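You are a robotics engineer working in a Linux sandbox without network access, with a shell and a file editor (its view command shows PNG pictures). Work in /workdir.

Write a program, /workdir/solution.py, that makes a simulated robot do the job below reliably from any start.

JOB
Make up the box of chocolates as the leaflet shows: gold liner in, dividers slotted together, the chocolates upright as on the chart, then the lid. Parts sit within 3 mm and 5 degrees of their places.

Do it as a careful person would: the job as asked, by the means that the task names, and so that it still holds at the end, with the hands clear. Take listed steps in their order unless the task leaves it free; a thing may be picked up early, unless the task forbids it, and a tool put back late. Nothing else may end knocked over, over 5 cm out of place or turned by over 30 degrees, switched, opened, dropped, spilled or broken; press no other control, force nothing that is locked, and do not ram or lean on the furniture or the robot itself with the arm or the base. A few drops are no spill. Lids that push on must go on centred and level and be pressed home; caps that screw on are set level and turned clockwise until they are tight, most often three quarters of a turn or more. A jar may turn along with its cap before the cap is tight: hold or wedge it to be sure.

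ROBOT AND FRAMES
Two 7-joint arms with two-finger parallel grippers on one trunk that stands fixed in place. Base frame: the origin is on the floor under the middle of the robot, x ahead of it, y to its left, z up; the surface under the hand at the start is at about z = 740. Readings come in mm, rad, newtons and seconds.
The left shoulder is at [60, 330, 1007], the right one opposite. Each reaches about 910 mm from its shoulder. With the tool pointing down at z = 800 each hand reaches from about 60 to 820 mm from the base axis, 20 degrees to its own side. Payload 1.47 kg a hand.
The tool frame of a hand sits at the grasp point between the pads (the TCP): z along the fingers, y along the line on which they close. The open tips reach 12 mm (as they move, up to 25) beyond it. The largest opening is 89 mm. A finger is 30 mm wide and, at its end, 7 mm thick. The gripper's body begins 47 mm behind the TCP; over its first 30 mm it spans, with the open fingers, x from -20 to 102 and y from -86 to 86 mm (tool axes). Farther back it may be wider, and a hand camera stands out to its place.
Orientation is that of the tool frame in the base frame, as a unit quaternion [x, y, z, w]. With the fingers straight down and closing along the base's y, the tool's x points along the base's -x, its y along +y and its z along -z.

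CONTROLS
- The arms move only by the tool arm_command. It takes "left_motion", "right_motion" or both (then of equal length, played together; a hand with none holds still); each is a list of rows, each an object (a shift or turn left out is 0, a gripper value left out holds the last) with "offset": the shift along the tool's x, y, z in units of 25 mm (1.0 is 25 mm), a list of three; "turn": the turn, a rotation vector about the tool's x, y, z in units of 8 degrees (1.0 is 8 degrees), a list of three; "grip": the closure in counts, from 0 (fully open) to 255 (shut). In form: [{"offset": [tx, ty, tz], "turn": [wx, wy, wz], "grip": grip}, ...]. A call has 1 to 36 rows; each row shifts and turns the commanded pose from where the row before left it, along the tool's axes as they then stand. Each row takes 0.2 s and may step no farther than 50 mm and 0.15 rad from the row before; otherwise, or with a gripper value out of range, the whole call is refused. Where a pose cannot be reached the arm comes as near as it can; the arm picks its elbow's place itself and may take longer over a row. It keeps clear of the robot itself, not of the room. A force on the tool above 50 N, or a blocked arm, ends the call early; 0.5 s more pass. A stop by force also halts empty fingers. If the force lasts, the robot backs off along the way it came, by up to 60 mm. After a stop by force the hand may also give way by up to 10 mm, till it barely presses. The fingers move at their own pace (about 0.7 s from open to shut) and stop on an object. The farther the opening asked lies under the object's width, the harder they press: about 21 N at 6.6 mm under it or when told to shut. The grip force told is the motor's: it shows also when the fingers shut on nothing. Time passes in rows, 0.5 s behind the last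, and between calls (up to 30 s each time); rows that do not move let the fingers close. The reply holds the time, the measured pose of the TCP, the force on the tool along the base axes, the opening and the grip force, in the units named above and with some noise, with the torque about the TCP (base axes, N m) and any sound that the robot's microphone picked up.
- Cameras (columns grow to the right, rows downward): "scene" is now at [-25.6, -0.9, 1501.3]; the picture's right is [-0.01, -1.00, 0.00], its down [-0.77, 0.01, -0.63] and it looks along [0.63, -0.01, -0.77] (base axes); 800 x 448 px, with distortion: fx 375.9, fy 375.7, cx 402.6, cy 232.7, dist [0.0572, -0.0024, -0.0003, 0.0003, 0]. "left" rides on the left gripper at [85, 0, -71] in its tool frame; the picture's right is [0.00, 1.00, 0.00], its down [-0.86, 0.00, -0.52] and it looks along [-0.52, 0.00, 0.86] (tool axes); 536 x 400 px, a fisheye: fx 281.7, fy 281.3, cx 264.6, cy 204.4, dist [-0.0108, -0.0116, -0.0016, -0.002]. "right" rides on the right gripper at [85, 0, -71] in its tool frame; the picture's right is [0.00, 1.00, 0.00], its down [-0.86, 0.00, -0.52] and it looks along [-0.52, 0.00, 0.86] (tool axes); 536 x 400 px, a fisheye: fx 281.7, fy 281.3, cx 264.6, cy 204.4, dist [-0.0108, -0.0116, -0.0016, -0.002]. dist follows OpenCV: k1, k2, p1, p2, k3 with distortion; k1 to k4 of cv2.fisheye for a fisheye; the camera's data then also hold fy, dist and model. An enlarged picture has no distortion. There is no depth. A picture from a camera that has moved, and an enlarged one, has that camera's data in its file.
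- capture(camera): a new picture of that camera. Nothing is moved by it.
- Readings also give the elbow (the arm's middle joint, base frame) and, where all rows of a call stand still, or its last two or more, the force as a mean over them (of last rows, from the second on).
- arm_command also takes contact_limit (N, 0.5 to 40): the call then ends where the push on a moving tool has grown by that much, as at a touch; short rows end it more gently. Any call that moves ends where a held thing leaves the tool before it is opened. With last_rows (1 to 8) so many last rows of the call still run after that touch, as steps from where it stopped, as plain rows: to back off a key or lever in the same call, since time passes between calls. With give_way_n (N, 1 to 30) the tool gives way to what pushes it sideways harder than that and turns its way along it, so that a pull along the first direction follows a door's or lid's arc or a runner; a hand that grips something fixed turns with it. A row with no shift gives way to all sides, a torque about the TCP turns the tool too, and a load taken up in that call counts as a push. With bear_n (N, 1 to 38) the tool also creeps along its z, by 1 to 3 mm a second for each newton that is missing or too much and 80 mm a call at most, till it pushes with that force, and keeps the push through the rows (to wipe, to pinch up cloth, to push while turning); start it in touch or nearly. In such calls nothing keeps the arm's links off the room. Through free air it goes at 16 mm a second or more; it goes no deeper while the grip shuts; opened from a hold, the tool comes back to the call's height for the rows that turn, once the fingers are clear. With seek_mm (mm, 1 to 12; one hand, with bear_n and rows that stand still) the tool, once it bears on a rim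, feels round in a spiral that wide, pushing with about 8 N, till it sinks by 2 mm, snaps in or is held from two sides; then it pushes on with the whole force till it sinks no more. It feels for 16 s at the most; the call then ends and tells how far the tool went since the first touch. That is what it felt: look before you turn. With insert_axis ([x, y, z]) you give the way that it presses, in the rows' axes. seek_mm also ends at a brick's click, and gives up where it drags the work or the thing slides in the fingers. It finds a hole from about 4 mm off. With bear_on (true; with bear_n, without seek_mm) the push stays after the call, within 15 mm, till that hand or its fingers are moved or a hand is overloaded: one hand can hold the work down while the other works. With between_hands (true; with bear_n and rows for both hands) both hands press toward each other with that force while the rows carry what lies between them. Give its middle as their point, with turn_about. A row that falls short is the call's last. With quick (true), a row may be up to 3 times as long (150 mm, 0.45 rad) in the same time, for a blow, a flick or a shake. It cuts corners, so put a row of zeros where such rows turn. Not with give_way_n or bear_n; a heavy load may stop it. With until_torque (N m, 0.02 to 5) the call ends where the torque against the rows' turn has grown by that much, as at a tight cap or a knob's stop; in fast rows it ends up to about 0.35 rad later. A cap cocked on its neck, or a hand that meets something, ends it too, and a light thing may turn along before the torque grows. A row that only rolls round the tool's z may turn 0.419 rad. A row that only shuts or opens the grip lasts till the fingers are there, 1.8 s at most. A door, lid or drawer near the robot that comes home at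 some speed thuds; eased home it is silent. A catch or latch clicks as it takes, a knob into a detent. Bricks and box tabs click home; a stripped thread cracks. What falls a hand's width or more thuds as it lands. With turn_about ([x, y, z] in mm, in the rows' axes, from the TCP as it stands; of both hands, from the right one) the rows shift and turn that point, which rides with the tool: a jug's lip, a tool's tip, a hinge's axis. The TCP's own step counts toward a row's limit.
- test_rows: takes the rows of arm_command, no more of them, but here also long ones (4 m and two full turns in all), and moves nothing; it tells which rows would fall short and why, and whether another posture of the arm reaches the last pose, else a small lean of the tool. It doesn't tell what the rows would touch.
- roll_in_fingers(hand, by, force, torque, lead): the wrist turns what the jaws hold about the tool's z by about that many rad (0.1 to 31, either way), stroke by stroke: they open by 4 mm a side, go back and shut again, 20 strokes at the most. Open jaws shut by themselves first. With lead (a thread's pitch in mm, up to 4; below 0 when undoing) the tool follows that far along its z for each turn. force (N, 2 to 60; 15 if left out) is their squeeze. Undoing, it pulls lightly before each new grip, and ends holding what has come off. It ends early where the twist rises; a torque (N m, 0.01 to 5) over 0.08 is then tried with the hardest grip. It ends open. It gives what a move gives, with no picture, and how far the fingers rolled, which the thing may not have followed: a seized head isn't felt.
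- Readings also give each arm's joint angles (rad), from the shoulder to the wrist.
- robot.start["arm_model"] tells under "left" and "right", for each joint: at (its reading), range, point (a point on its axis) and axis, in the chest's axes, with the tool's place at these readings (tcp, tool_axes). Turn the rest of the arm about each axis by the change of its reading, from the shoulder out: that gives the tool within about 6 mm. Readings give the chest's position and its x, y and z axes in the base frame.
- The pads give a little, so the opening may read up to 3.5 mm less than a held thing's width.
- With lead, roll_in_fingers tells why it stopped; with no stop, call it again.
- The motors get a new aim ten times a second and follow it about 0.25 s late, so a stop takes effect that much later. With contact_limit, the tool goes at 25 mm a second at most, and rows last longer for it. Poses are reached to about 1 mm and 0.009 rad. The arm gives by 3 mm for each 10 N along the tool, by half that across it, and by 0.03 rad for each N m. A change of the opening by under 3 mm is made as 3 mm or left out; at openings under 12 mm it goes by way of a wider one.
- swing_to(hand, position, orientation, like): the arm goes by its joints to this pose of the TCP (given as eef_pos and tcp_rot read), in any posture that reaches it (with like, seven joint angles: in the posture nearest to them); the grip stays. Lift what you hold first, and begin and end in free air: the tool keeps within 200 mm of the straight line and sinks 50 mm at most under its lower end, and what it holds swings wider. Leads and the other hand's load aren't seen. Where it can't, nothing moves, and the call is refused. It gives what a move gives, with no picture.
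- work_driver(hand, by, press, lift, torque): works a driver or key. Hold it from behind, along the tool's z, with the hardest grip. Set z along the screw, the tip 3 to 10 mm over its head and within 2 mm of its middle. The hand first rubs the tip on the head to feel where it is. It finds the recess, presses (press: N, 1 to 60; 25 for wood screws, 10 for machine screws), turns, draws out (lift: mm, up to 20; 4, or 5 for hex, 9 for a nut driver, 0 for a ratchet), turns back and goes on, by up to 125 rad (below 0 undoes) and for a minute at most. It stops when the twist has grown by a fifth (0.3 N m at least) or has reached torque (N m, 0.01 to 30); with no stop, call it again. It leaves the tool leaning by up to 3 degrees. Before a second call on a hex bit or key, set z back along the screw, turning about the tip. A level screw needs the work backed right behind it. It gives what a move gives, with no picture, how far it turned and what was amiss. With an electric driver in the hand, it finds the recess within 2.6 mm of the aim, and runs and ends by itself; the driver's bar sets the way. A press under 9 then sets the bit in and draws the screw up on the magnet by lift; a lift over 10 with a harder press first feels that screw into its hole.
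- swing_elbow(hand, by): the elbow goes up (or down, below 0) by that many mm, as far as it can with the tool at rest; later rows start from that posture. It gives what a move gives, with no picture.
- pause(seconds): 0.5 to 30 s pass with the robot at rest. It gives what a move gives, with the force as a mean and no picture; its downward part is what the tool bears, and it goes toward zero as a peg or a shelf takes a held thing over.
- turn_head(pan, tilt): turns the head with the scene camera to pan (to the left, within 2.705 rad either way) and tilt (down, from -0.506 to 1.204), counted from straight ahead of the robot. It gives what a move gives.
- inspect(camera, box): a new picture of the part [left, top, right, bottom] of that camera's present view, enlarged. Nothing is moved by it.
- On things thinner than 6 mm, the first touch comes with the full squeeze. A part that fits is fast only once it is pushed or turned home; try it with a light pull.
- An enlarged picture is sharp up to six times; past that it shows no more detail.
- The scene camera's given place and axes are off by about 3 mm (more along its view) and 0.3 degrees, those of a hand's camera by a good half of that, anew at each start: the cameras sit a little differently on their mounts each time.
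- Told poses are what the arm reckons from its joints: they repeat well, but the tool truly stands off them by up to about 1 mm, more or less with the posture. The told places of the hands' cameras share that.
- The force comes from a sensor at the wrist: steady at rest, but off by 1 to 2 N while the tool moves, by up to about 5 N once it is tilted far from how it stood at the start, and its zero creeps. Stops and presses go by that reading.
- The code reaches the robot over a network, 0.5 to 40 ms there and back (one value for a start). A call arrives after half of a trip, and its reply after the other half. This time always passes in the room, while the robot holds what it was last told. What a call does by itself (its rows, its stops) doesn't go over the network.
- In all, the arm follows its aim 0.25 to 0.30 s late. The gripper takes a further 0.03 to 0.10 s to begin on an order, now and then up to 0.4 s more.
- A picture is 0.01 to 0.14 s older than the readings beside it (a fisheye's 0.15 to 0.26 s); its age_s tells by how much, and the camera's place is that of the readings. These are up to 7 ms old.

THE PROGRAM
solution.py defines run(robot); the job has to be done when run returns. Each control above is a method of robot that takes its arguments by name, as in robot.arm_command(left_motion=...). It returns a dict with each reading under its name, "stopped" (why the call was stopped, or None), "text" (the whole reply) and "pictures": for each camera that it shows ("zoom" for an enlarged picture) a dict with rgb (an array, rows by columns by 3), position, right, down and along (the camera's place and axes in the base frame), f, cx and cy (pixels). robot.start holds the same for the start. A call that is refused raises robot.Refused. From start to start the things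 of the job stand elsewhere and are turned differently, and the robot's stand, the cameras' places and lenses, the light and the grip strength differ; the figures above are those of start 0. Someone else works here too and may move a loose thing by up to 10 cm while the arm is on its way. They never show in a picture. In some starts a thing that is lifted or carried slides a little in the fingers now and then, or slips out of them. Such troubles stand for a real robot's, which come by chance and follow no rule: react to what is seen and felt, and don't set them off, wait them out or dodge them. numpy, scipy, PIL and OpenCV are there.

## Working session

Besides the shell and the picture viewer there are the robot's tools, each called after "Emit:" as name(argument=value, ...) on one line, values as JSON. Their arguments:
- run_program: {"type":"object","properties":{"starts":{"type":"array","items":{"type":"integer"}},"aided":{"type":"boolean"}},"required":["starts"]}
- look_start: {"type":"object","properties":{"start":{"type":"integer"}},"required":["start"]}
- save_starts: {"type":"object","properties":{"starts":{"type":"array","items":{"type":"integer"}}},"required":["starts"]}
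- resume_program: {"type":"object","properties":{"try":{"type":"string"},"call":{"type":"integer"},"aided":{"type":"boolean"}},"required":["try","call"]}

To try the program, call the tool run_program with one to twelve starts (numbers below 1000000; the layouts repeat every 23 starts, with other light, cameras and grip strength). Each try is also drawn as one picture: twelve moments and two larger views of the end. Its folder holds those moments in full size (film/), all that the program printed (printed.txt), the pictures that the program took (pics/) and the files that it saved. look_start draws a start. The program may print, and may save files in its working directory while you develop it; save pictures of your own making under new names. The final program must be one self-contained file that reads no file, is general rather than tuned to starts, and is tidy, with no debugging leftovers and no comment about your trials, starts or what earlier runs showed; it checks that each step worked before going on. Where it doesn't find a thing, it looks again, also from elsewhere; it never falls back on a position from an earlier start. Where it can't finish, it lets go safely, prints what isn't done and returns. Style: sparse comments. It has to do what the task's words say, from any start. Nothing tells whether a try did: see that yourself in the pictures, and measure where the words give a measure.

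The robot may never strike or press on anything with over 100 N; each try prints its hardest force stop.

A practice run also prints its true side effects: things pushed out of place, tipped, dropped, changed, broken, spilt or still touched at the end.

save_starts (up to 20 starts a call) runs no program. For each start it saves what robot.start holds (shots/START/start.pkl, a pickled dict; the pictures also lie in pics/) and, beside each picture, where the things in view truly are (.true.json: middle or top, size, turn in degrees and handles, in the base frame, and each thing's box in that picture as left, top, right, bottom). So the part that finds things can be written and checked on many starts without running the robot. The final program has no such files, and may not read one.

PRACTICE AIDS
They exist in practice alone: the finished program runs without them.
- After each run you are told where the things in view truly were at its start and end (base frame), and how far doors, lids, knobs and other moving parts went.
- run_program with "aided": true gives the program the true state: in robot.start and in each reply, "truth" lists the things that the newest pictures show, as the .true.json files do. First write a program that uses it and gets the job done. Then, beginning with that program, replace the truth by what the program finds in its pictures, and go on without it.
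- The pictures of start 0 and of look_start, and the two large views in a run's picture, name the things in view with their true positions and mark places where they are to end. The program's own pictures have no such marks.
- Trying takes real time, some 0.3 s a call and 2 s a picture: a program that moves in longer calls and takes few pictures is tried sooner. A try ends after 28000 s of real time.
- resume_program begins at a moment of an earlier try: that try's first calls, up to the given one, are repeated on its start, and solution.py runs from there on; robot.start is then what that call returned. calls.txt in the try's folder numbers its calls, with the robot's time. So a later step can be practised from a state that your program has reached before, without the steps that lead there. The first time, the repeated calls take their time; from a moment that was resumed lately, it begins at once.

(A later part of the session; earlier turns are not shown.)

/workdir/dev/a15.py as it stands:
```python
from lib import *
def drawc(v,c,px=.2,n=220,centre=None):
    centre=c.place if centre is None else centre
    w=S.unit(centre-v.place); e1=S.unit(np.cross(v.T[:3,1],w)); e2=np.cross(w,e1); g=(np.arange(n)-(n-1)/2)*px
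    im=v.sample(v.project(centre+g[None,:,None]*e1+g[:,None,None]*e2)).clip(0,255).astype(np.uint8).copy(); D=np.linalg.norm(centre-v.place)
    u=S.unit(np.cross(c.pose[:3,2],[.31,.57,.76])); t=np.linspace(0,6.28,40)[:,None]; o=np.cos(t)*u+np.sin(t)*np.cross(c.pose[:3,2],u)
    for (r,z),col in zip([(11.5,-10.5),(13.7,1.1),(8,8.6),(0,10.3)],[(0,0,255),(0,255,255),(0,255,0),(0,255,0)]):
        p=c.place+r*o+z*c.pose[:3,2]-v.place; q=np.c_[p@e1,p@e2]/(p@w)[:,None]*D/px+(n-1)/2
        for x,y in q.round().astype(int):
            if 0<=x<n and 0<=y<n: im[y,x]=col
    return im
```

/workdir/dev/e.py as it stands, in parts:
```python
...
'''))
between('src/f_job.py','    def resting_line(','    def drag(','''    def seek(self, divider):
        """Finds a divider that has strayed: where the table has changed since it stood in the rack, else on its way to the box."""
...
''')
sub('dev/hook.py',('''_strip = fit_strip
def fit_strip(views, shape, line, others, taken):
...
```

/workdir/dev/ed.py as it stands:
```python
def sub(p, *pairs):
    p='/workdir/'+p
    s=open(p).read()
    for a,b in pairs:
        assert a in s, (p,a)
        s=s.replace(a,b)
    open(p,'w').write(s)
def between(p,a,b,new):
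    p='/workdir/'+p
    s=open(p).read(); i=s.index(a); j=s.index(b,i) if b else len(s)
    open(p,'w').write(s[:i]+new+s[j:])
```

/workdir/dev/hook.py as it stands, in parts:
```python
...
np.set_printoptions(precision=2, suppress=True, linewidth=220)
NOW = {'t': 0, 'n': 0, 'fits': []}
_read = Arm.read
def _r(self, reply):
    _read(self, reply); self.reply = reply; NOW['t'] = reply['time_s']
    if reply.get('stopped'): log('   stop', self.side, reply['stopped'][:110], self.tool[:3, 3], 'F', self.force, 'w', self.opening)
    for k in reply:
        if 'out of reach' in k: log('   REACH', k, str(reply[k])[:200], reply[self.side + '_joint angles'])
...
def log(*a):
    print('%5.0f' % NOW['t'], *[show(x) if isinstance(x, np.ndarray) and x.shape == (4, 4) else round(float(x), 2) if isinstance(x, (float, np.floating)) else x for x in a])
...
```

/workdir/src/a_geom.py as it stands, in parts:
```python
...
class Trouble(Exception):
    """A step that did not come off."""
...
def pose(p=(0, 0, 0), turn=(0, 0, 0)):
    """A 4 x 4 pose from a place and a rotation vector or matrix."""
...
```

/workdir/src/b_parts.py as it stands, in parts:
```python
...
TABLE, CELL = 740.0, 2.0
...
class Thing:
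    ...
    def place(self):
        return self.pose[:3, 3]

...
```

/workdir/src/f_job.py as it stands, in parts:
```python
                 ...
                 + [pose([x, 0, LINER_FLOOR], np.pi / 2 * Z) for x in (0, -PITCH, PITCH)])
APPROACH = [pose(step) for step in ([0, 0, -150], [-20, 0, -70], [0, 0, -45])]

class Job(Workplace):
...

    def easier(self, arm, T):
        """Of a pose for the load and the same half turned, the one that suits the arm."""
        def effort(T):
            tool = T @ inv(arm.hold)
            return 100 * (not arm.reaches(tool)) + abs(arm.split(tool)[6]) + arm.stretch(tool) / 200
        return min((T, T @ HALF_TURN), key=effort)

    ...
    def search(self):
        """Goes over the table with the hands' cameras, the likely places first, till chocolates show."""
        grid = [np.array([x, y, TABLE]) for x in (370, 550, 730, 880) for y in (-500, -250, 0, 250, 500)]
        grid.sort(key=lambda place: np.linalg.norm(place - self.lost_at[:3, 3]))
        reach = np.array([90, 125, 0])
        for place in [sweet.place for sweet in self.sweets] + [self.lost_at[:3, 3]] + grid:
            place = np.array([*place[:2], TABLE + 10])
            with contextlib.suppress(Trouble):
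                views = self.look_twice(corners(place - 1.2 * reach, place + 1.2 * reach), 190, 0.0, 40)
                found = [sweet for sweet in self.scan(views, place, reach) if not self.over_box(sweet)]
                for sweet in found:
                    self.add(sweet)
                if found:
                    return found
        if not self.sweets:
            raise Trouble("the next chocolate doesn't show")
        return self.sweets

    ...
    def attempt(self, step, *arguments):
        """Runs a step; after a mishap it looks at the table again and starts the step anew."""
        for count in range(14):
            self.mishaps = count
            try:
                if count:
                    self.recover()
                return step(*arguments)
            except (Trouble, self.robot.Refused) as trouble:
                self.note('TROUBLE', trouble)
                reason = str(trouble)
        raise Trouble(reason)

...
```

```bash
cd /workdir; cat src/b_sweet.py src/d_grasp.py src/b_parts.py
```

```text
# ---------------------------------------------------------------- the pose and kind of a chocolate

# Colours as (log red/green, log green/blue, log brightness beside its surroundings), with their spreads.
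BROWN, CREAM = ((0.27, 0.25, -0.72), (0.11, 0.12, 0.36)), ((0.13, 0.25, 0.15), (0.08, 0.11, 0.3))
GLARE, BLEACHED = ((0.13, 0.11, -0.25), (0.07, 0.07, 0.3)), ((0.0, 0.05, 0.2), (0.07, 0.08, 0.2))
DOMES = {'raspberry': (((1.15, 0.03, 0.0), (0.27, 0.14, 0.4)), 0.1), 'white': (CREAM, 0.0),
         'green tea': (((-0.1, 0.75, -0.1), (0.11, 0.17, 0.4)), 0.0), 'dark': (BROWN, 0.3),
         'gold foil': (((0.3, 1.0, 0.0), (0.11, 0.24, 0.5)), 0.05),
         'strawberry': (((0.52, -0.06, 0.1), (0.13, 0.13, 0.35)), 0.2)}
KINDS = list(DOMES)
HEIGHT = 21.0
FAINT_EDGE, RARE_COLOUR, SURE = 0.06, 0.4, 2.9


def hues(rgb):
    light = np.log(rgb + 12)
    return np.stack([light[..., 0] - light[..., 1], light[..., 1] - light[..., 2], light.max(-1)], -1)


def density(colours, middle, spread):
    return np.exp(-0.5 * (((colours - np.float32(middle)) / np.float32(spread)) ** 2).sum(-1)) / (15.75 * np.prod(spread))


def density_like(colours, samples):
    """How common each colour is among the samples, or among these in shadow."""
    cell = np.array([0.028, 0.028, 0.12])
    counts = np.zeros((72, 72, 32))
    index = np.clip((colours.reshape(-1, 3) + [0.4, 0.5, 2.4]) / cell, 0, np.array(counts.shape) - 1)
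    for shade, share in ((0, 0.6), (3, 0.27), (5, 0.13)):
        at = np.maximum(np.rint(index[samples.ravel()]).astype(int) - [0, 0, shade], 0)
        np.add.at(counts, tuple(at.T), share / max(len(at), 1) / cell.prod())
    return ndimage.map_coordinates(ndimage.gaussian_filter(counts, 1.0), index.T, order=1).reshape(samples.shape)


@functools.cache
def outlines(depth):
    """For each angle (3 degrees apart) between a chocolate's axis and the way to the camera, as complex numbers:
    its whole outline, that of the part in front (dome or cup), and where the second stands apart from the first."""
    circle = np.exp(2j * np.pi * np.arange(40) / 40)
    cup = [(11.5, -10.5), (14.0, 1.1)]
    dome = [(12.85 * np.cos(a), 2.5 + 7.8 * np.sin(a)) for a in np.radians(np.arange(-10, 90, 10))]

    def hull(rings, a):
        r, z = np.array(rings).T[..., None]
        x, y = r * circle.real, r * circle.imag
        p = (x * np.cos(a) + z * np.sin(a) + 1j * y) * depth / (depth + x * np.sin(a) - z * np.cos(a))
        p = p.ravel()[cv2.convexHull(np.float32([p.real.ravel(), p.imag.ravel()]).T.copy(), returnPoints=False)[:, 0]]
        p = np.append(p, p[0])
        way = np.append(0, np.cumsum(abs(np.diff(p))))
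        return np.interp(np.linspace(0, way[-1], 48, endpoint=False), way, p)

    angles = np.radians(np.arange(0, 181, 3))
    whole = np.array([hull(cup + dome, a) for a in angles])
    front = np.array([hull(dome if a < np.pi / 2 else cup, a) for a in angles])
    side = unit_complex(np.roll(whole, -1, 1) - whole)[:, None]
    inside = ((front[:, :, None] - whole[:, None]) * side.conj()).imag.min(2)
    return whole, front, np.clip(inside / 1.5, 0, 1)


def unit_complex(z):
    return z / np.maximum(abs(z), 1e-9)


class Patch:
    """The part of a picture round a chocolate, seen straight on, with its edges and colours."""
    PIXEL, SIZE = 0.4, 140

    def __init__(self, view, centre):
        self.place, self.depth = view.place, np.linalg.norm(centre - view.place)
        along = unit(centre - view.place)
        right = unit(np.cross(view.T[:3, 1], along))
        self.axes = np.stack([right, np.cross(along, right), along], 1)
        grid = (np.arange(self.SIZE) - (self.SIZE - 1) / 2) * self.PIXEL
        points = centre + grid[None, :, None] * right + grid[:, None, None] * self.axes[:, 1]
        uv = view.project(points)
        scale = view.f / self.depth
        rgb = view.sample(uv, cv2.GaussianBlur(view.rgb, (0, 0), max(0.5, 0.2 * scale)))
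        seen = view.inside(uv, 0) & ~np.kron(view.hidden(points[1::4, 1::4], 1.0), np.ones((4, 4), bool))
        colours, radius = hues(rgb), np.hypot(grid[:, None], grid)
        self.share = view.inside(uv, 0)[radius < 16].mean()
        around = seen & (abs(radius - 23) < 4)
        colours[..., 2] -= np.median(colours[around, 2]) if around.any() else 5.0
        cream = density(colours, *CREAM)
        brown = density(colours, *BROWN)
        parts = [brown, 0.75 * brown + 0.25 * density(colours, *GLARE)]
        parts += [density(colours, *colour) * (1 - trim) + cream * trim for colour, trim in DOMES.values()]
        parts[2 + KINDS.index('white')] += 0.25 * density(colours, *BLEACHED) * (rgb.max(-1) > 225)
        gy, gx = np.gradient(cv2.GaussianBlur(np.log(rgb + 12), (0, 0), 1.0), axis=(0, 1))
        steep = (gx * gx + gy * gy).sum(-1)
        weight = seen / (steep + (FAINT_EDGE * min(1.0, 0.3 * scale + 0.2)) ** 2)
        self.lines = np.float32(np.stack([(gx * gx - gy * gy).sum(-1) * weight, 2 * (gx * gy).sum(-1) * weight, seen], -1))
        ground = np.minimum(density_like(colours, around), 20)[..., None]
        odds = np.log((np.stack(parts, -1) + RARE_COLOUR) / (ground + RARE_COLOUR))
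        odds[..., 2 + KINDS.index('dark')] += 2.5 * (np.minimum(steep * weight, 0.8) - 0.45)
        self.sums = np.float32(np.cumsum(odds * seen[..., None], 1) - odds * seen[..., None] / 2) * self.PIXEL
        self.outlines = outlines(round(1.1 ** round(np.log(self.depth) / np.log(1.1))))

    def blur(self, mm):
        self.maps = [cv2.GaussianBlur(self.lines, (0, 0), mm / self.PIXEL) * np.float32([1 + mm, 1 + mm, 1]),
                     self.sums[..., :4].copy(), self.sums[..., 4:].copy()]

    def trace(self, line):
        """Along a closed line: how well each piece lies on an edge, and the sums of the odds within it."""
        step = (np.roll(line, -1, 1) - np.roll(line, 1, 1)) / 2
        uv = np.float32(np.stack([line.real, line.imag], -1) / self.PIXEL + (self.SIZE - 1) / 2)
        lines, *sums = [cv2.remap(m, uv, None, cv2.INTER_LINEAR, borderMode=cv2.BORDER_REPLICATE) for m in self.maps]
        across = -step ** 2 / abs(step)
        on = across.real * lines[..., 0] + across.imag * lines[..., 1] - 0.3 * abs(step) * lines[..., 2]
        return on, np.einsum('ij,ijk->ik', step.imag, np.concatenate(sums, -1))

    def score(self, centres, axes):
        """For each pose: how well it lies on the edges, and how well the colours suit each kind."""
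        c, a = (centres - self.place) @ self.axes, axes @ self.axes
        facing = -(a * unit(c)).sum(1)
        a = a + facing[:, None] * unit(c)
        index = np.rint(np.degrees(np.arccos(np.clip(facing, -1, 1))) / 3).astype(int)
        turn, middle = [(v * self.depth / c[:, 2])[:, None] for v in (unit_complex(a[:, 0] + 1j * a[:, 1]), c[:, 0] + 1j * c[:, 1])]
        whole, front, apart = (table[index] for table in self.outlines)
        (outer, whole), (inner, front) = self.trace(middle + turn * whole), self.trace(middle + turn * front)
        colour = np.where(index[:, None] < 30, front[:, 2:] + (whole - front)[:, :1], front[:, 1:2] + (whole - front)[:, 2:])
        return (outer.sum(1) + (inner * apart).sum(1)) / 90, colour / 600


class Chocolate(Thing):
    def __init__(self, centre, axis=Z, kind=None, quality=0.0):
        super().__init__(SWEET, pose(centre, unit(np.cross(Z, axis) + 1e-9 * X) * angle(Z, axis)), 'chocolate')
        self.kind, self.quality = kind, quality


def fit_chocolate(views, centre, spread, axis=None, lean=0.2, count=700):
    """Fits a chocolate near centre (spread: mm along x, y, z); with no axis given it may lie any way."""
    patches = [Patch(view, centre) for view in views if view.inside(view.project(centre), -15 * view.f / view.local(centre)[2])]
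    if not patches:
        return Chocolate(centre)
    shown = max(sum(patch.share for patch in patches), 0.8)
    spread = np.array(spread, float)
    centres = centre + RANDOM.normal(size=(2 * count, 3)) * spread
    if axis is None:
        axes = unit(RANDOM.normal(size=centres.shape) + 3 * Z * (RANDOM.random((2 * count, 1)) < 0.3))
    else:
        axes = unit(axis + lean * RANDOM.normal(size=centres.shape))
    for blur, keep in ((1.5, 60), (1.1, 40), (0.8, 25), (0.5, 15), (0.35, 10), (0.3, 6), (0.3, 1)):
        for patch in patches:
            patch.blur(blur)
        edge, colour = (np.sum(v, 0) / shown for v in zip(*[patch.score(centres, axes) for patch in patches]))
        value = 3 * edge + colour.max(1)
        prior = 0.02 * (((centres - centre) / spread) ** 2).sum(1)
        if axis is not None:
            prior += 0.04 * (1 - axes @ axis) / lean ** 2
        best = np.argsort(prior - value)[:keep]
        if keep > 1:
            parents = np.concatenate([best, RANDOM.choice(best, count)])
            noise = RANDOM.normal(size=(2, len(parents), 3)) * RANDOM.random((len(parents), 1)) * blur
            noise[:, :keep] = 0
            centres = centres[parents] + noise[0] * np.minimum(spread, [1.5, 1.5, 2.5])
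            axes = unit(axes[parents] + noise[1] * min(lean, 0.25) * 1.5)
    i = best[0]
    second, first = np.sort(colour[i])[-2:]
    return Chocolate(centres[i], axes[i], KINDS[colour[i].argmax()] if first - second > 0.15 else None, value[i])


def distinct(fits, least, eye):
    """The good fits, without those that lie in line with a better one as seen from the eye."""
    found = []
    for sweet in sorted(fits, key=lambda sweet: -sweet.quality):
        sight = unit(sweet.place - eye)
        if sweet.quality > least and all(np.linalg.norm(np.cross(other.place - eye, sight)) > 19 for other in found):
            found.append(sweet)
    return found


# ---------------------------------------------------------------- ways to take hold

class Grasp:
    """A tool pose, how wide to open for it, the width to be felt there and the opening to ask for.
    With sink, the finger tips are meant to end on the ground, within so many mm of the pose."""

    def __init__(self, tool, opening, width, asked, cost, sink=0.0, turn=None):
        self.tool, self.opening, self.width, self.asked, self.cost = tool, opening, width, asked, cost
        self.sink, self.turn = sink, turn
        self.arm, self.tries, self.askew = None, 0, False

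    def has_room(self, heights):
        """Whether the fingers can come down and, if they are to shut, meet nothing else on their way."""
        opened = room(heights, apply(self.tool, hand_points(round(self.opening))))
        if opened < 0.5 - self.sink or self.asked:
            return opened >= 0.5 - self.sink
        return room(heights, apply(self.tool, hand_points(round(self.width)))) > min(opened, 2 * self.sink) - 0.7 * self.sink


def pinch(point, along, pitch, width, low, aside=None):
    """The tool pose that grips at point with its pads along a level direction, its fingers pitched toward that
    direction and the lowest corner of their tips `low` mm under the point."""
    aside = np.clip(20 * pitch, -8, 8) if aside is None else aside
    depth = (low - 15 * abs(np.sin(pitch)) + aside * np.sin(pitch)) / np.cos(pitch)
    upright = pose(point, np.stack([along, np.cross(along, Z), -Z], 1))
    return upright @ pose(turn=pitch * Y) @ pose([aside, 0, depth - tip_reach(width)])


def wall_grasps(tray):
    width = 2.8 if tray.shape is BOX else 1.8
    a, b, top = tray.shape.hi - [width / 2, width / 2, 0]
    spots = [((x, s * b, top), X) for s in (-1, 1) for x in (0, -30, 30, -60, 60)]
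    spots += [((s * a, y, top), Y) for s in (-1, 1) for y in (0, -43, 43)]
    for point, along in spots:
        lever = 0.03 * abs(point @ along) + 0.02 * abs(point @ (X + Y - along))
        for pitch in (0, 0.15, 0.3, 0.45, 0.6):
            for side in (-1, 1):
                tool = tray.pose @ pinch(point, side * along, pitch, width, 7.5 + 2 * pitch)
                yield Grasp(tool, 14, width, 0, lever + 3 * pitch)


def face_grasps(T):
    """By its faces at the top edge of a divider, where the fingers will find room in the box and the camera sees an end."""
    for x in (0, 42):
        for side in (-1, 1):
            for pitch in (0, 0.15, 0.3):
                yield Grasp(T @ pinch(side * x * X + 18 * Z, side * X, pitch, 2, 9.0), 13, 2.0, 0, 10 * pitch + x / 20)


def strip_grasps(divider):
    """A divider that doesn't stand the right way up is taken from above, across whatever width it offers, and near
    an end, to leave room for the other hand. Level tips climb onto one that lies, so they are pitched corner down."""
    T, half = divider.pose, divider.shape.hi[0]
    if T[2, 2] > 0.9:
        yield from face_grasps(T)
    across = unit(np.cross(Z, T[:3, 0]))
    frame = pose(divider.middle, np.stack([T[:3, 0], across, np.cross(T[:3, 0], across)], 1))
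    width, height = abs(frame[:3, 1:3].T @ T[:3, 1:3]) @ [2, 18]
    low, sink = (0.0, 0.0) if width < 10 else (height / 2, 2.8)
    pitches = {0.5: 0, 0.75: 1, -0.45: 1.5, 0: 10} if sink else {0: 0, 0.15: 1.5, 0.3: 3}
    for x in np.linspace(-1, 1, 17) * (half - 6 if sink else half + 2):
        slot = sink and abs(x - divider.shape.slots[:, 0]).min() < 8
        for side in (-1, 1):
            for pitch, cost in pitches.items():
                tool = frame @ pinch(x * X, side * X, pitch, width, low, 15 * np.sign(pitch) if sink else None)
                cost += 6 + abs(side * x + np.copysign(54, pitch)) / 25 + 3 * slot + 2 * (abs(x) > half)
                for spare in (12, 6):
                    yield Grasp(tool, max(width + spare, 13), width, 0, cost + 2 * (spare < 10), sink, 0.0)


def bow_grasps(lid):
    for along, opening, width, asked, cost in ((X, 34, 17.7, 10, 0.0), (Y, 80, 57.0, 53.8, 1.0)):
        for pitch in (0, 0.1, 0.2, 0.3, 0.4, 0.5, 0.6):
            for side in (-1, 1):
                tool = lid.pose @ pinch(31 * Z, side * along, pitch, width, 7.5, 12 * pitch)
                yield Grasp(tool, opening, width, asked, cost + 3 * pitch)


def sweet_grasps(sweet, level):
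    """Straight down and high on the cup, for the box; else any way that brings it nearer and more upright."""
    axis = sweet.pose[:3, 2]
    rim = sweet.place + 1.3 * axis
    low = rim[2] - sweet.place[2] + 8.0
    if sweet.tilt < 0.8:
        for yaw in np.arange(24) * np.pi / 12:
            crooked = 3 * abs(np.cross(heading(yaw), Z) @ axis)
            if level:
                yield Grasp(pinch(rim, heading(yaw), 0, 26, 3.5), 40, 26.5, 23.5, -10)
            for aside, opening in ((-9, 40), (9, 40), (0, 31), (-9, 31), (9, 31)):
                yield Grasp(pinch(rim, heading(yaw), 0, 26, 4.5, aside), opening, 26.5, 23, crooked + 8 - opening / 10, turn=0.0)
            for pitch in np.arange(0, 1.15, 0.14):
                yield Grasp(pinch(rim, heading(yaw), pitch, 26, low), 42, 26.5, 23, crooked + 2 * pitch, turn=0.0)
        return
    for yaw in np.arange(24) * np.pi / 12:
        width = 26.5 - 5 * (np.cross(heading(yaw), Z) @ axis) ** 2
        for aside in (0, -9, 9):
            yield Grasp(pinch(sweet.place, heading(yaw), 0, 26, 3.5, aside), 36, width, 18, 30 + abs(aside) / 9, turn=0.0)
    pitches = np.arange(-0.5, 1.15, 0.2)
    for yaw in np.arange(0, 2 * np.pi, np.pi / (12 if sweet.tilt > 2.8 else 1)) + np.arctan2(axis[1], axis[0]):
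        lean = np.arctan2(axis @ heading(yaw), axis[2])
        for first in pitches:
            for last in pitches:
                left = abs((lean - last + first + np.pi) % (2 * np.pi) - np.pi)
                aside = np.clip(10 * first, -4, 7)
                cost = 4 * max(left, 0.15) + 0.5 * (abs(first) + abs(last))
                yield Grasp(pinch(rim, heading(yaw), first, 26, low, aside), 42, 26.5, 22, cost, turn=last - first)


# ---------------------------------------------------------------- the parts

RED, GOLD, PINK, WHITE, WOOD = (1, -1, 0), (-1, 1.25, -0.25), (0.6, -1, 0.4), (-0.5, 0, 0.5), (1.2, 0.5, -1.7)
OVER = pose(18 * Z, np.pi * X)


def divider(length, slots, colour, flip=False):
    """A strip with slots in its top or (flip) bottom edge. Its short edges count thrice: they alone place it lengthwise."""
    half = length / 2
    blocks, edges = [((-half, -1, 0), (half, 1, 9))], ring(half, 1, 0)
    edges += [((x, y, 0), (x, y, 18)) for x in (-half, half) for y in (-1, 1)]
    edges += [((x + side, y, 9), (x + side, y, 15)) for x in slots for side in (-1.5, 1.5) for y in (-1, 1)]
    for a, b in np.reshape([-half, *np.add.outer(slots, [-1.5, 1.5]).ravel(), half], (-1, 2)):
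        blocks.append(((a, -1, 9), (b, 1, 15)))
        a, b = a + 1.5 * (a > -half), b - 1.5 * (b < half)
        blocks.append(((a, -1, 15), (b, 1, 18)))
        edges += [np.add(edge, (a + b) / 2 * X) for edge in ring((b - a) / 2, 1, 18)]
    edges += 2 * [(p, q) for p, q in edges if p[1] != q[1]]
    T = OVER if flip else np.eye(4)
    shape = Shape(np.sort(apply(T, blocks), 1), apply(T, edges), colour)
    shape.slots = apply(T, [(x, 0, z) for x in slots for z in (12, 14, 16)])
    return shape


def liner():
    blocks, edges = tray(170, 128, 20.7, 1.72, 2.1)
    for x in (-80.8, 80.8):
        for y in (-23.5, -18.5, 18.5, 23.5):
            blocks.append(((x - 2.5, y - 1, 0), (x + 2.5, y + 1, 18)))
            edges += [np.add(edge, (x, y, 0)) for edge in ring(2.5, 1, 18)]
    return Shape(blocks, edges, GOLD)


def lid():
    blocks, edges = slab((-89, -68, 0), (89, 68, 21))
    for s in (-1, 1):
        for side in (-7, 7):
            edges += [((s * 35, side, 21.1), (s * 88, side, 21.1)), ((side, s * 12, 21.1), (side, s * 67, 21.1))]
    return Shape(blocks + [((-31, -9.5, 21), (31, 9.5, 39))], edges, RED)


BOX, LINER, LID = Shape(*tray(178, 135.8, 13.8, 2.76, 3.6), RED), liner(), lid()
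LONG, SHORT = divider(165, (-42, 0, 42), WHITE), divider(123, (-21, 21), PINK, True)
BOARD = Shape(*slab((-170, -430, 0), (170, 430, 8)), WOOD, piece=24)
RACK, LEAFLET = Shape([((-46, -52, -5), (46, 112, 7))]), Shape([((0, -218, 0), (8, 218, 303))])
CHART = Shape([((-93, -67, -2), (93, 67, 0))])
SWEET = Shape([((-a, -b, -10.5), (a, b, 11.5)) for a, b in ((13.5, 6), (11, 11), (6, 13.5))])

TABLE, CELL = 740.0, 2.0
MAP = np.stack(np.meshgrid(np.arange(200, 1100, CELL), np.arange(-660, 660, CELL), [756.0], indexing='ij'), -1)[:, :, 0]


def cells(points):
    index = np.rint((np.asarray(points)[..., :2] - MAP[0, 0, :2]) / CELL).astype(int)
    return tuple(np.moveaxis(np.clip(index, 0, np.array(MAP.shape[:2]) - 1), -1, 0))


def room(heights, points):
    return (points[:, 2] - heights[cells(points)]).min()


class Thing:
    def __init__(self, shape, T, name=''):
        self.shape, self.pose, self.name = shape, T, name

    @property
    def place(self):
        return self.pose[:3, 3]

    @property
    def middle(self):
        return apply(self.pose, (self.shape.lo + self.shape.hi) / 2)

    @property
    def tilt(self):
        return angle(self.pose[:3, 2], Z)

    def outline(self, grow=0.0):
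        return apply(self.pose, corners(self.shape.lo - grow, self.shape.hi + grow))

    def top(self):
        """A map of the thing's height."""
        heights = np.zeros(MAP.shape[:2])
        i, j = cells(self.outline(1.0))
        part = np.s_[i.min():i.max() + 1, j.min():j.max() + 1]
        sky = self.place + 1e6 * Z
        heights[part] = np.maximum(sky[2] - 0.3 - self.shape.hit(self.pose, sky, unit(MAP[part] - sky), 0.3), 0)
        return heights
```

```bash
cd /workdir; cat src/c_arm.py; cat dev/e26.py; cat dev/fv.py dev/f3.py
```

```text
# ---------------------------------------------------------------- arms

HOME_POSTURE = [-0.67, -0.6, 0, 2.47, 0, 1.25, 0]


def tool_down(p, yaw):
    """Fingers straight down, with the tool's x (the camera's side) along that heading."""
    return pose(p, (yaw + np.pi) * Z) @ DOWN


def row(shift=(0, 0, 0), turn=(0, 0, 0)):
    return {'offset': (np.asarray(shift) / 25).tolist(), 'turn': (np.degrees(turn) / 8).tolist()}


class Arm:
    def __init__(self, robot, side):
        start = robot.start
        self.robot, self.side, self.sign = robot, side, 1 if side == 'left' else -1
        self.shoulder = (np.array(start['chest position'])
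                         + np.array(start['arm_model'][side]['point'][0]) @ np.array(start['chest axes']))
        self.camera = start['pictures'][side]
        self.read(start)
        self.mount = inv(self.tool) @ camera_pose(self.camera)
        self.home = self.join(np.array([300, 520 * self.sign, 1000, 0, 0, 0, 0]))
        self.load, self.grasp, self.hold, self.width = None, None, np.eye(4), 0.0
        self.cramped = False

    def read(self, reply):
        self.tool = pose(reply[self.side + '_eef_pos'], Rotation.from_quat(reply[self.side + '_tcp_rot']).as_matrix())
        self.opening = reply[self.side + '_gripper_width']
        self.squeeze = reply[self.side + '_finger_force']
        self.force = np.array(reply[self.side + '_contact_force'])
        self.joints = reply[self.side + '_joint angles']
        self.wrist = self.sign * self.joints[6]
        self.elbow = np.array(reply[self.side + '_elbow'])

    def bulk(self):
        """Points all over the hand and its load, in the tool's frame."""
        load = [apply(self.hold, skin(self.load.shape.blocks, 7.0))] if self.load else []
        return np.vstack([hand_points(round(self.opening))] + load)

    def outward(self, p):
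        return np.arctan2(p[1] - self.shoulder[1], p[0] - self.shoulder[0])

    def stretch(self, T):
        """Distance from shoulder to wrist that a tool pose needs; the arm is straight at 649 mm."""
        d = T[:3, 3] - 247 * T[:3, 2] - self.shoulder
        along = d @ T[:3, 2]
        return np.hypot(along, np.linalg.norm(d - along * T[:3, 2]) - 76)

    def split(self, T):
        """Place, lean and twist of a tool pose. The twist is 0 with the camera outward and can't pass +-pi."""
        lean = unit(np.cross(-Z, T[:3, 2])) * angle(-Z, T[:3, 2])
        twist = yaw_of(pose(turn=-lean) @ T) - self.outward(T[:3, 3])
        return np.concatenate([T[:3, 3], lean, [(twist + np.pi) % (2 * np.pi) - np.pi]])

    def join(self, v):
        return turned(tool_down(v[:3], self.outward(v) + v[6]), v[3:6], v[:3])

    def reaches(self, T, limit=636):
        return 170 < self.stretch(T) < limit and abs(self.split(T)[6]) < 2.8

    def path(self, start, goal, twist, step):
        """Poses from start to goal, a row apart, that keep the wrist within its range."""
        a, b = self.split(start), self.split(goal)
        if abs(a[6]) > 2.4:
            a[6] += 2 * np.pi * round((twist - a[6]) / (2 * np.pi))
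        distance, turn = gap(start, goal)
        spin = rotvec(inv(start) @ goal)

        def at(share):
            T = self.join(a + (b - a) * share)
            return pose(T[:3, 3], (start @ pose(turn=spin * share))[:3, :3]) if turn < 0.5 and distance < 150 else T

        shares = np.linspace(0, 1, 21)
        poses = [at(share) for share in shares]
        rows = np.cumsum([0] + [max(np.divide(gap(A, B), (step, 0.125))) + 1e-6 for A, B in zip(poses, poses[1:])])
        return [at(share) for share in np.interp(np.linspace(0, rows[-1], int(rows[-1]) + 2)[1:], rows, shares)]

    def rows(self, goals, step, most=1000):
        poses, twist = [self.tool], self.wrist
        for goal in goals:
            if max(np.divide(gap(poses[-1], goal), (0.1, 0.001))) > 1:
                poses += self.path(poses[-1], goal, twist, step) + [goal]
                twist = self.split(goal)[6]
        poses = poses[:-1:len(poses) // most + 1] + poses[-1:]
        changes = [inv(A) @ B for A, B in zip(poses, poses[1:])]
        return [row(change[:3, 3], rotvec(change)) for change in changes]

    def can_go(self, *goals):
        reply = self.robot.test_rows(**{self.side + '_motion': self.rows(goals, 42.0, 34) + [row()]})
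        return not any('fall short' in key for key in reply)

    def holds(self):
        return self.load is not None and abs(self.opening - self.width) < min(2.0, 0.6 * self.width)

    def play(self, rows, watch=True, **limits):
        """Runs the rows; returns why they were stopped, if they were."""
        for i in range(0, len(rows), 36):
            reply = self.robot.arm_command(**{self.side + '_motion': rows[i:i + 36]}, **limits)
            self.read(reply)
            if self.load:
                self.load.pose = self.tool @ self.hold
                if watch and not self.holds():
                    raise Trouble(f'the {self.load.name} slipped in the fingers')
            if reply['stopped'] or any('out of reach' in key for key in reply):
                break
        return reply['stopped']

    def go(self, *goals, **limits):
        stopped = self.play(self.rows(goals, 30.0 if self.load else 42.0) + [row()] * 3, **limits)
        if stopped:
            raise Trouble(f'the {self.side} arm was stopped: {stopped}')
        if max(np.divide(gap(self.tool, goals[-1]), (6, 0.06))) > 1:
            self.cramped = True
            raise Trouble(f'the {self.side} arm fell short')

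    def unwind(self):
        """After leaning far out the wrist may come back turned over, which brings joints to their ends."""
        if self.cramped or (abs(self.joints[4]) > 1.6 and self.joints[5] < 0):
            for _ in range(int((960 - self.tool[2, 3]) / 30)):
                self.play([row(30 * self.tool[2, :3])])
            self.cramped = False
            self.read(self.robot.swing_to(hand=self.side, position=self.home[:3, 3].tolist(), like=HOME_POSTURE,
                                          orientation=Rotation.from_matrix(self.home[:3, :3]).as_quat().tolist()))
            self.play([row()])

    def raise_elbow(self, sway):
        """Move by move the elbow sags to one side, which brings the shoulder to the end of its range."""
        if abs((self.elbow - self.shoulder) @ heading(self.outward(self.tool[:3, 3]) + np.pi / 2)) > sway:
            self.read(self.robot.swing_elbow(hand=self.side, by=300))

    def trim(self, goal, near=0.6, level=0.007, tries=12):
        """Makes up a small error. A move ends up to half a step (1 mm, half a degree) off along each
        axis, by chance; so the axes that are still off are moved aside and back till they come right."""
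        limits = np.broadcast_to(near, 3).tolist() + np.broadcast_to(level, 3).tolist()
        for count in range(tries):
            miss = np.concatenate([goal[:3, 3] - self.tool[:3, 3], rotvec(goal @ inv(self.tool))])
            off = abs(miss) > limits
            if not off.any():
                return True
            aside = off * np.array([1.7, 1.7, 1.7, 0.014, 0.014, 0.014]) * (abs(miss) < 2 * np.array([1, 1, 1, 0.009, 0.009, 0.009]))
            steps = np.array([aside, off * miss * (0.5 if count else 1) - aside]).reshape(2, 2, 3) @ self.tool[:3, :3]
            if self.play([row(*steps[0]), row(), row(*steps[1]), row()]):
                break
        return False

    def feel(self, way, far, force=2.5, step=2.0):
        """Moves along way till it touches; returns whether it did."""
        count = max(1, int(np.ceil(far / step)))
        return self.play([row(way @ self.tool[:3, :3] * far / count)] * count, contact_limit=force) is not None

    def grip(self, opening):
        self.play([{'grip': int(np.clip(round((89.3 - opening) / 0.352), 0, 255))}, row()])

    def calibrate(self):
        """Finds how the camera really sits, from the outline of the finger tips."""
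        shifts = []
        for opening in (89, 30):
            self.grip(opening)
            shape = finger_tips(self.opening)
            views = self.look(apply(self.tool, corners(shape.lo + [-4, -4, 18], shape.hi + 4)))
            for view in views:
                view.screens = []
            seen, quality = fit(views, shape, self.tool, [1.8, 1.8, 1.8, 3e-4, 3e-4, 3e-4])
            if quality > 0.7:
                shifts.append((self.tool[:3, 3] - seen[:3, 3]) @ self.tool[:3, :3])
        if shifts:
            self.mount = shifted(self.mount, np.mean(shifts, 0))

    def look(self, points):
        """Enlarged pictures of these points from where the hand is."""
        uv = lens(self.camera, apply(inv(self.tool @ self.mount), points))
        centre = np.array([self.camera['cx'], self.camera['cy']])
        first, last = np.maximum(centre - [235, 190], 0), np.minimum(centre + [235, 175], self.camera['rgb'].shape[1::-1])
        lo = np.clip(uv.min(0), first, last - 20)
        hi = np.clip(uv.max(0), lo + 20, last)
        us, vs = [np.linspace(a, b, int((b - a) / 300) + 2).astype(int).tolist() for a, b in zip(lo, hi)]
        views, screens = [], [(gripper(self.opening), self.tool)]
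        load = [(self.load.shape, self.load.pose)] if self.load else []
        for left, right in zip(us, us[1:]):
            for top, bottom in zip(vs, vs[1:]):
                picture = self.robot.inspect(camera=self.side, box=[left, top, right, bottom])['pictures']['zoom']
                views.append(View(picture, self.tool @ self.mount, screens + load))
        return views

import random
R = random.Random(int(os.getcwd().split('start')[-1].split('_')[0]))
NOW["limit"] = 60
LEFT = {'box': 1, 'liner': 2, 'lid': 2}
CHOCS = set(R.sample(range(1, 12), 3)) | {11}
_travel = Job.travel
def travel(self, arm, goal, clear=12.0):
    who, thing = sys._getframe(1).f_code.co_name, arm.load
    go = False
    if thing is not None and thing.shape is SWEET:
        go = who == 'pack_chocolate' and len(self.filled) in CHOCS
        if go: CHOCS.discard(len(self.filled))
    elif thing is not None and LEFT.get(thing.name):
        go = who == 'station_box' or who == 'look_past' and (LEFT[thing.name] == 2 or R.random() < 0.5) or who == 'lower'
        LEFT[thing.name] -= go
    if go:
        self.park(self.other(arm))
        rows = arm.rows(self.route(arm, goal, clear), 30.0)
        k = len(rows) - 1 - R.randrange(min(7, len(rows))) if thing.shape is SWEET else R.randrange(len(rows))
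        log('DROP', thing.name, getattr(thing, 'kind', ''), 'at row', k, 'of', len(rows), who)
        NOW['dropped'] = thing.name if thing.shape is not SWEET else thing.kind
        rows[k]['grip'] = int((89.3 - arm.opening - 14) / 0.352)
        arm.play(rows[:k + 4] + [row()] * 4)
    return _travel(self, arm, goal, clear)
Job.travel = travel
_lr = Job.look_round
def look_round(self, views=None):
    NOW['seen'] = []
    _lr(self, views)
    if NOW.get('dropped'):
        log('  TRUE', *{str((x['name'][:9], [round(c) for c in x['centre']], x['yaw'], x.get('tilt'))) for x in NOW['seen'] if NOW['dropped'] in x['name'].split(' bottom')[0].replace('box lid', 'lid')})
        if NOW['dropped'] in LEFT: t = getattr(self, NOW['dropped']); log('  FOUND', *(() if t.pose is None else (t.middle, np.degrees([yaw_of(t.pose), t.tilt]))))
Job.look_round = look_round
# fv.py RUN n n n : overlay of logged fits
from a15 import *
def getfit(run,n):
    d=pickle.load(open(glob.glob(f'/workdir/runs/{run}*/fits/{n}.pkl')[0],'rb'))
    for v in d['views']: v['rgb']=cv2.imdecode(v['rgb'],1)
    d['views']=[vload(v) for v in d['views']]
    d['others']=[(getattr(S,s) if isinstance(s,str) else S.Shape(s),p,m) for s,p,m in d.get('others',[])]
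    return d
if __name__=='__main__':
    ims=[]; big=False
    for n in sys.argv[2:]:
        d=getfit(sys.argv[1],n); T=d['result'][0]
        for v in d['views']:
            if d['shape']=='SWEET': im=drawc(v,S.Chocolate(T[:3,3],T[:3,2]),.25,240)
            else: im=overlay(S,v,[(getattr(S,d['shape']),T)],1,d['others']); big=True
            cv2.putText(im,n,(3,15),0,.5,(0,255,255),1); ims.append(im)
    sheet(ims,min(len(ims),3 if big else 6),'/workdir/dev/m1.png')
from fv import *
ims=[]
for a in sys.argv[1:]:
    run,n=a.split(':'); d=getfit(run,n); T=d['result'][0]
    for v in d['views']:
        im=drawc(v,S.Chocolate(T[:3,3],T[:3,2]),.25,240); cv2.putText(im,a[-10:],(3,15),0,.5,(0,255,255),1); ims.append(im)
sheet(ims,min(6,len(ims)),'/workdir/dev/m1.png')
```

```bash
cd /workdir/dev; python3 - <<'E'
from ed import *
sub('src/c_arm.py',("        self.elbow = np.array(reply[self.side + '_elbow'])\n","        self.elbow = np.array(reply[self.side + '_elbow'])\n        self.time = reply['time_s']\n"))
sub('src/f_job.py',
("APPROACH = [pose(step)","TIME_ALLOWED = 3600.0\nAPPROACH = [pose(step)"),
("""    def easier(self, arm, T):""","""    def check_time(self):
        if max(arm.time for arm in self.arms) > TIME_ALLOWED:
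            raise Trouble('it has taken too long')

    def easier(self, arm, T):"""),
("""            place = np.array([*place[:2], TABLE + 10])
""","""            place = np.array([*place[:2], TABLE + 10])
            self.check_time()
"""),
("""            self.mishaps = count
            try:""","""            self.mishaps = count
            self.check_time()
            try:"""))
sub('dev/hook.py',("    if reply.get('stopped'): log(","    if time.time() - T0 > 3000: raise RuntimeError('real time cap')\n    if reply.get('stopped'): log("),
("NOW = {'t'","T0 = time.time()\nNOW = {'t'"))
E
cd /workdir; grep -n "T0\|check_time" dev/hook.py src/*.py; cd dev; python3 f3.py 050_start161:248 050_start161:250 050_start161:251 050_start161:254 050_start161:256 050_start161:303 050_start160:209 050_start160:211 050_start160:229 050_start160:231; cd ..; grep -n "#24[0-9] \|#25[0-9] \|#30[0-9] " runs/050_start161/log.txt | cut -c1-170
```

```text
dev/hook.py:6:T0 = time.time()
dev/hook.py:11:    if time.time() - T0 > 3000: raise RuntimeError('real time cap')
src/f_job.py:22:    def check_time(self):
src/f_job.py:380:            self.check_time()
src/f_job.py:458:            self.check_time()
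524: 1529    fit #240 see_base LINER [ 0.17 -0.41 -0.03] [-0.03  0.06  0.03] q 1.0
525: 1529    fit #241 take_stock raspberry [393.07 -61.32 755.61] [-0.69  0.12  0.01] tilt 0 q 3.75
539: 1536    fit #242 see_base LINER [-0.14  0.52 -0.09] [0.07 0.02 0.02] q 0.99
545: 1554    fit #243 see_base LINER [-0.36 -0.16  0.02] [-0.04 -0.11 -0.01] q 1.0
552: 1574    fit #244 see_base LINER [ 0.13 -0.11  0.36] [ 0.05  0.08 -0.13] q 0.99
558: 1594    fit #245 see_base LINER [-0.07 -0.05 -0.76] [-0.01 -0.05 -0.02] q 0.95
564: 1621    fit #246 see_base LINER [ 0.16 -0.5   0.49] [ 0.04 -0.04  0.12] q 0.98
565: 1621    fit #247 take_stock raspberry [393.56 -61.47 755.58] [-0.51  0.26 -0.01] tilt 0 q 3.94
578: 1628    fit #248 locate dark [334.96  67.06 750.59] [2.65 1.1  0.09] tilt 39 q 4.2
579: 1628    fit #249 locate dark [334.63  66.02 750.49] [-0.32 -1.08 -0.01] tilt 0 q 3.6
580: 1631    fit #250 locate dark [332.5   66.17 750.47] [-2.13  0.15 -0.03] tilt 22 q 3.53
581: 1631    fit #251 locate dark [331.91  66.23 750.5 ] [-0.6   0.07  0.  ] tilt 0 q 2.83
582: 1631    fit #252 locate dark [333.85  65.93 751.09] [ 1.93 -0.31  0.58] tilt 29 q 3.46
583: 1631    fit #253 locate dark [334.4   66.12 750.5 ] [ 0.59 -0.06  0.  ] tilt 0 q 2.68
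585: 1643    fit #254 see_base LINER [-0.02  0.75  0.23] [0.06 0.06 0.08] q 0.96
586: 1643    fit #255 see_load dark [393.46  64.53 794.18] [-0.1   0.08  4.38] tilt 3 q 2.71
588: 1652    fit #256 pack_chocolate dark [387.54  64.61 755.83] [-5.66  0.41 -0.  ] tilt 0 q 1.62
596: 1675    fit #257 see_base LINER [ 0.   -0.72 -0.24] [-0.06  0.04 -0.08] q 0.97
597: 1675    fit #258 take_stock raspberry [393.44 -61.47 755.7 ] [-0.6   0.25  0.01] tilt 1 q 3.88
611: 1682    fit #259 see_base LINER [-0.06  0.62  0.01] [-0.02  0.07 -0.07] q 0.99
809: 2092    fit #300 see_base LINER [ 0.23  0.31 -0.09] [0.04 0.01 0.31] q 0.96
814: 2111    fit #301 see_base LINER [ 0.12  0.15 -0.17] [ 0.01 -0.02 -0.05] q 0.96
827: 2150    fit #302 see_base LINER [-0.07 -0.42  0.19] [ 0.04  0.03 -0.  ] q 1.0
828: 2150    fit #303 take_stock raspberry [393.33 -60.94 755.73] [-0.83  0.15  0.02] tilt 1 q 3.93
842: 2157    fit #304 see_base LINER [0.05 0.12 0.05] [ 0.02 -0.05 -0.02] q 0.99
843: 2157    fit #305 take_stock raspberry [393.3  -60.92 755.73] [-0.73  0.12  0.  ] tilt 0 q 3.84
859: 2169    fit #306 locate LID [1.41 2.47 0.06] [0.1  0.23 0.22] q 0.98
860: 2173    fit #307 locate LID [-0.27 -0.14  0.62] [-0.07 -0.02  0.05] q 0.97
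868: 2208    fit #308 locate LID [0.01 4.41 6.38] [ 0.63  3.97 -2.52] q 0.96
869: 2212    fit #309 locate LID [-0.2  -0.54 -0.03] [ 0.04  0.03 -0.18] q 0.95
```

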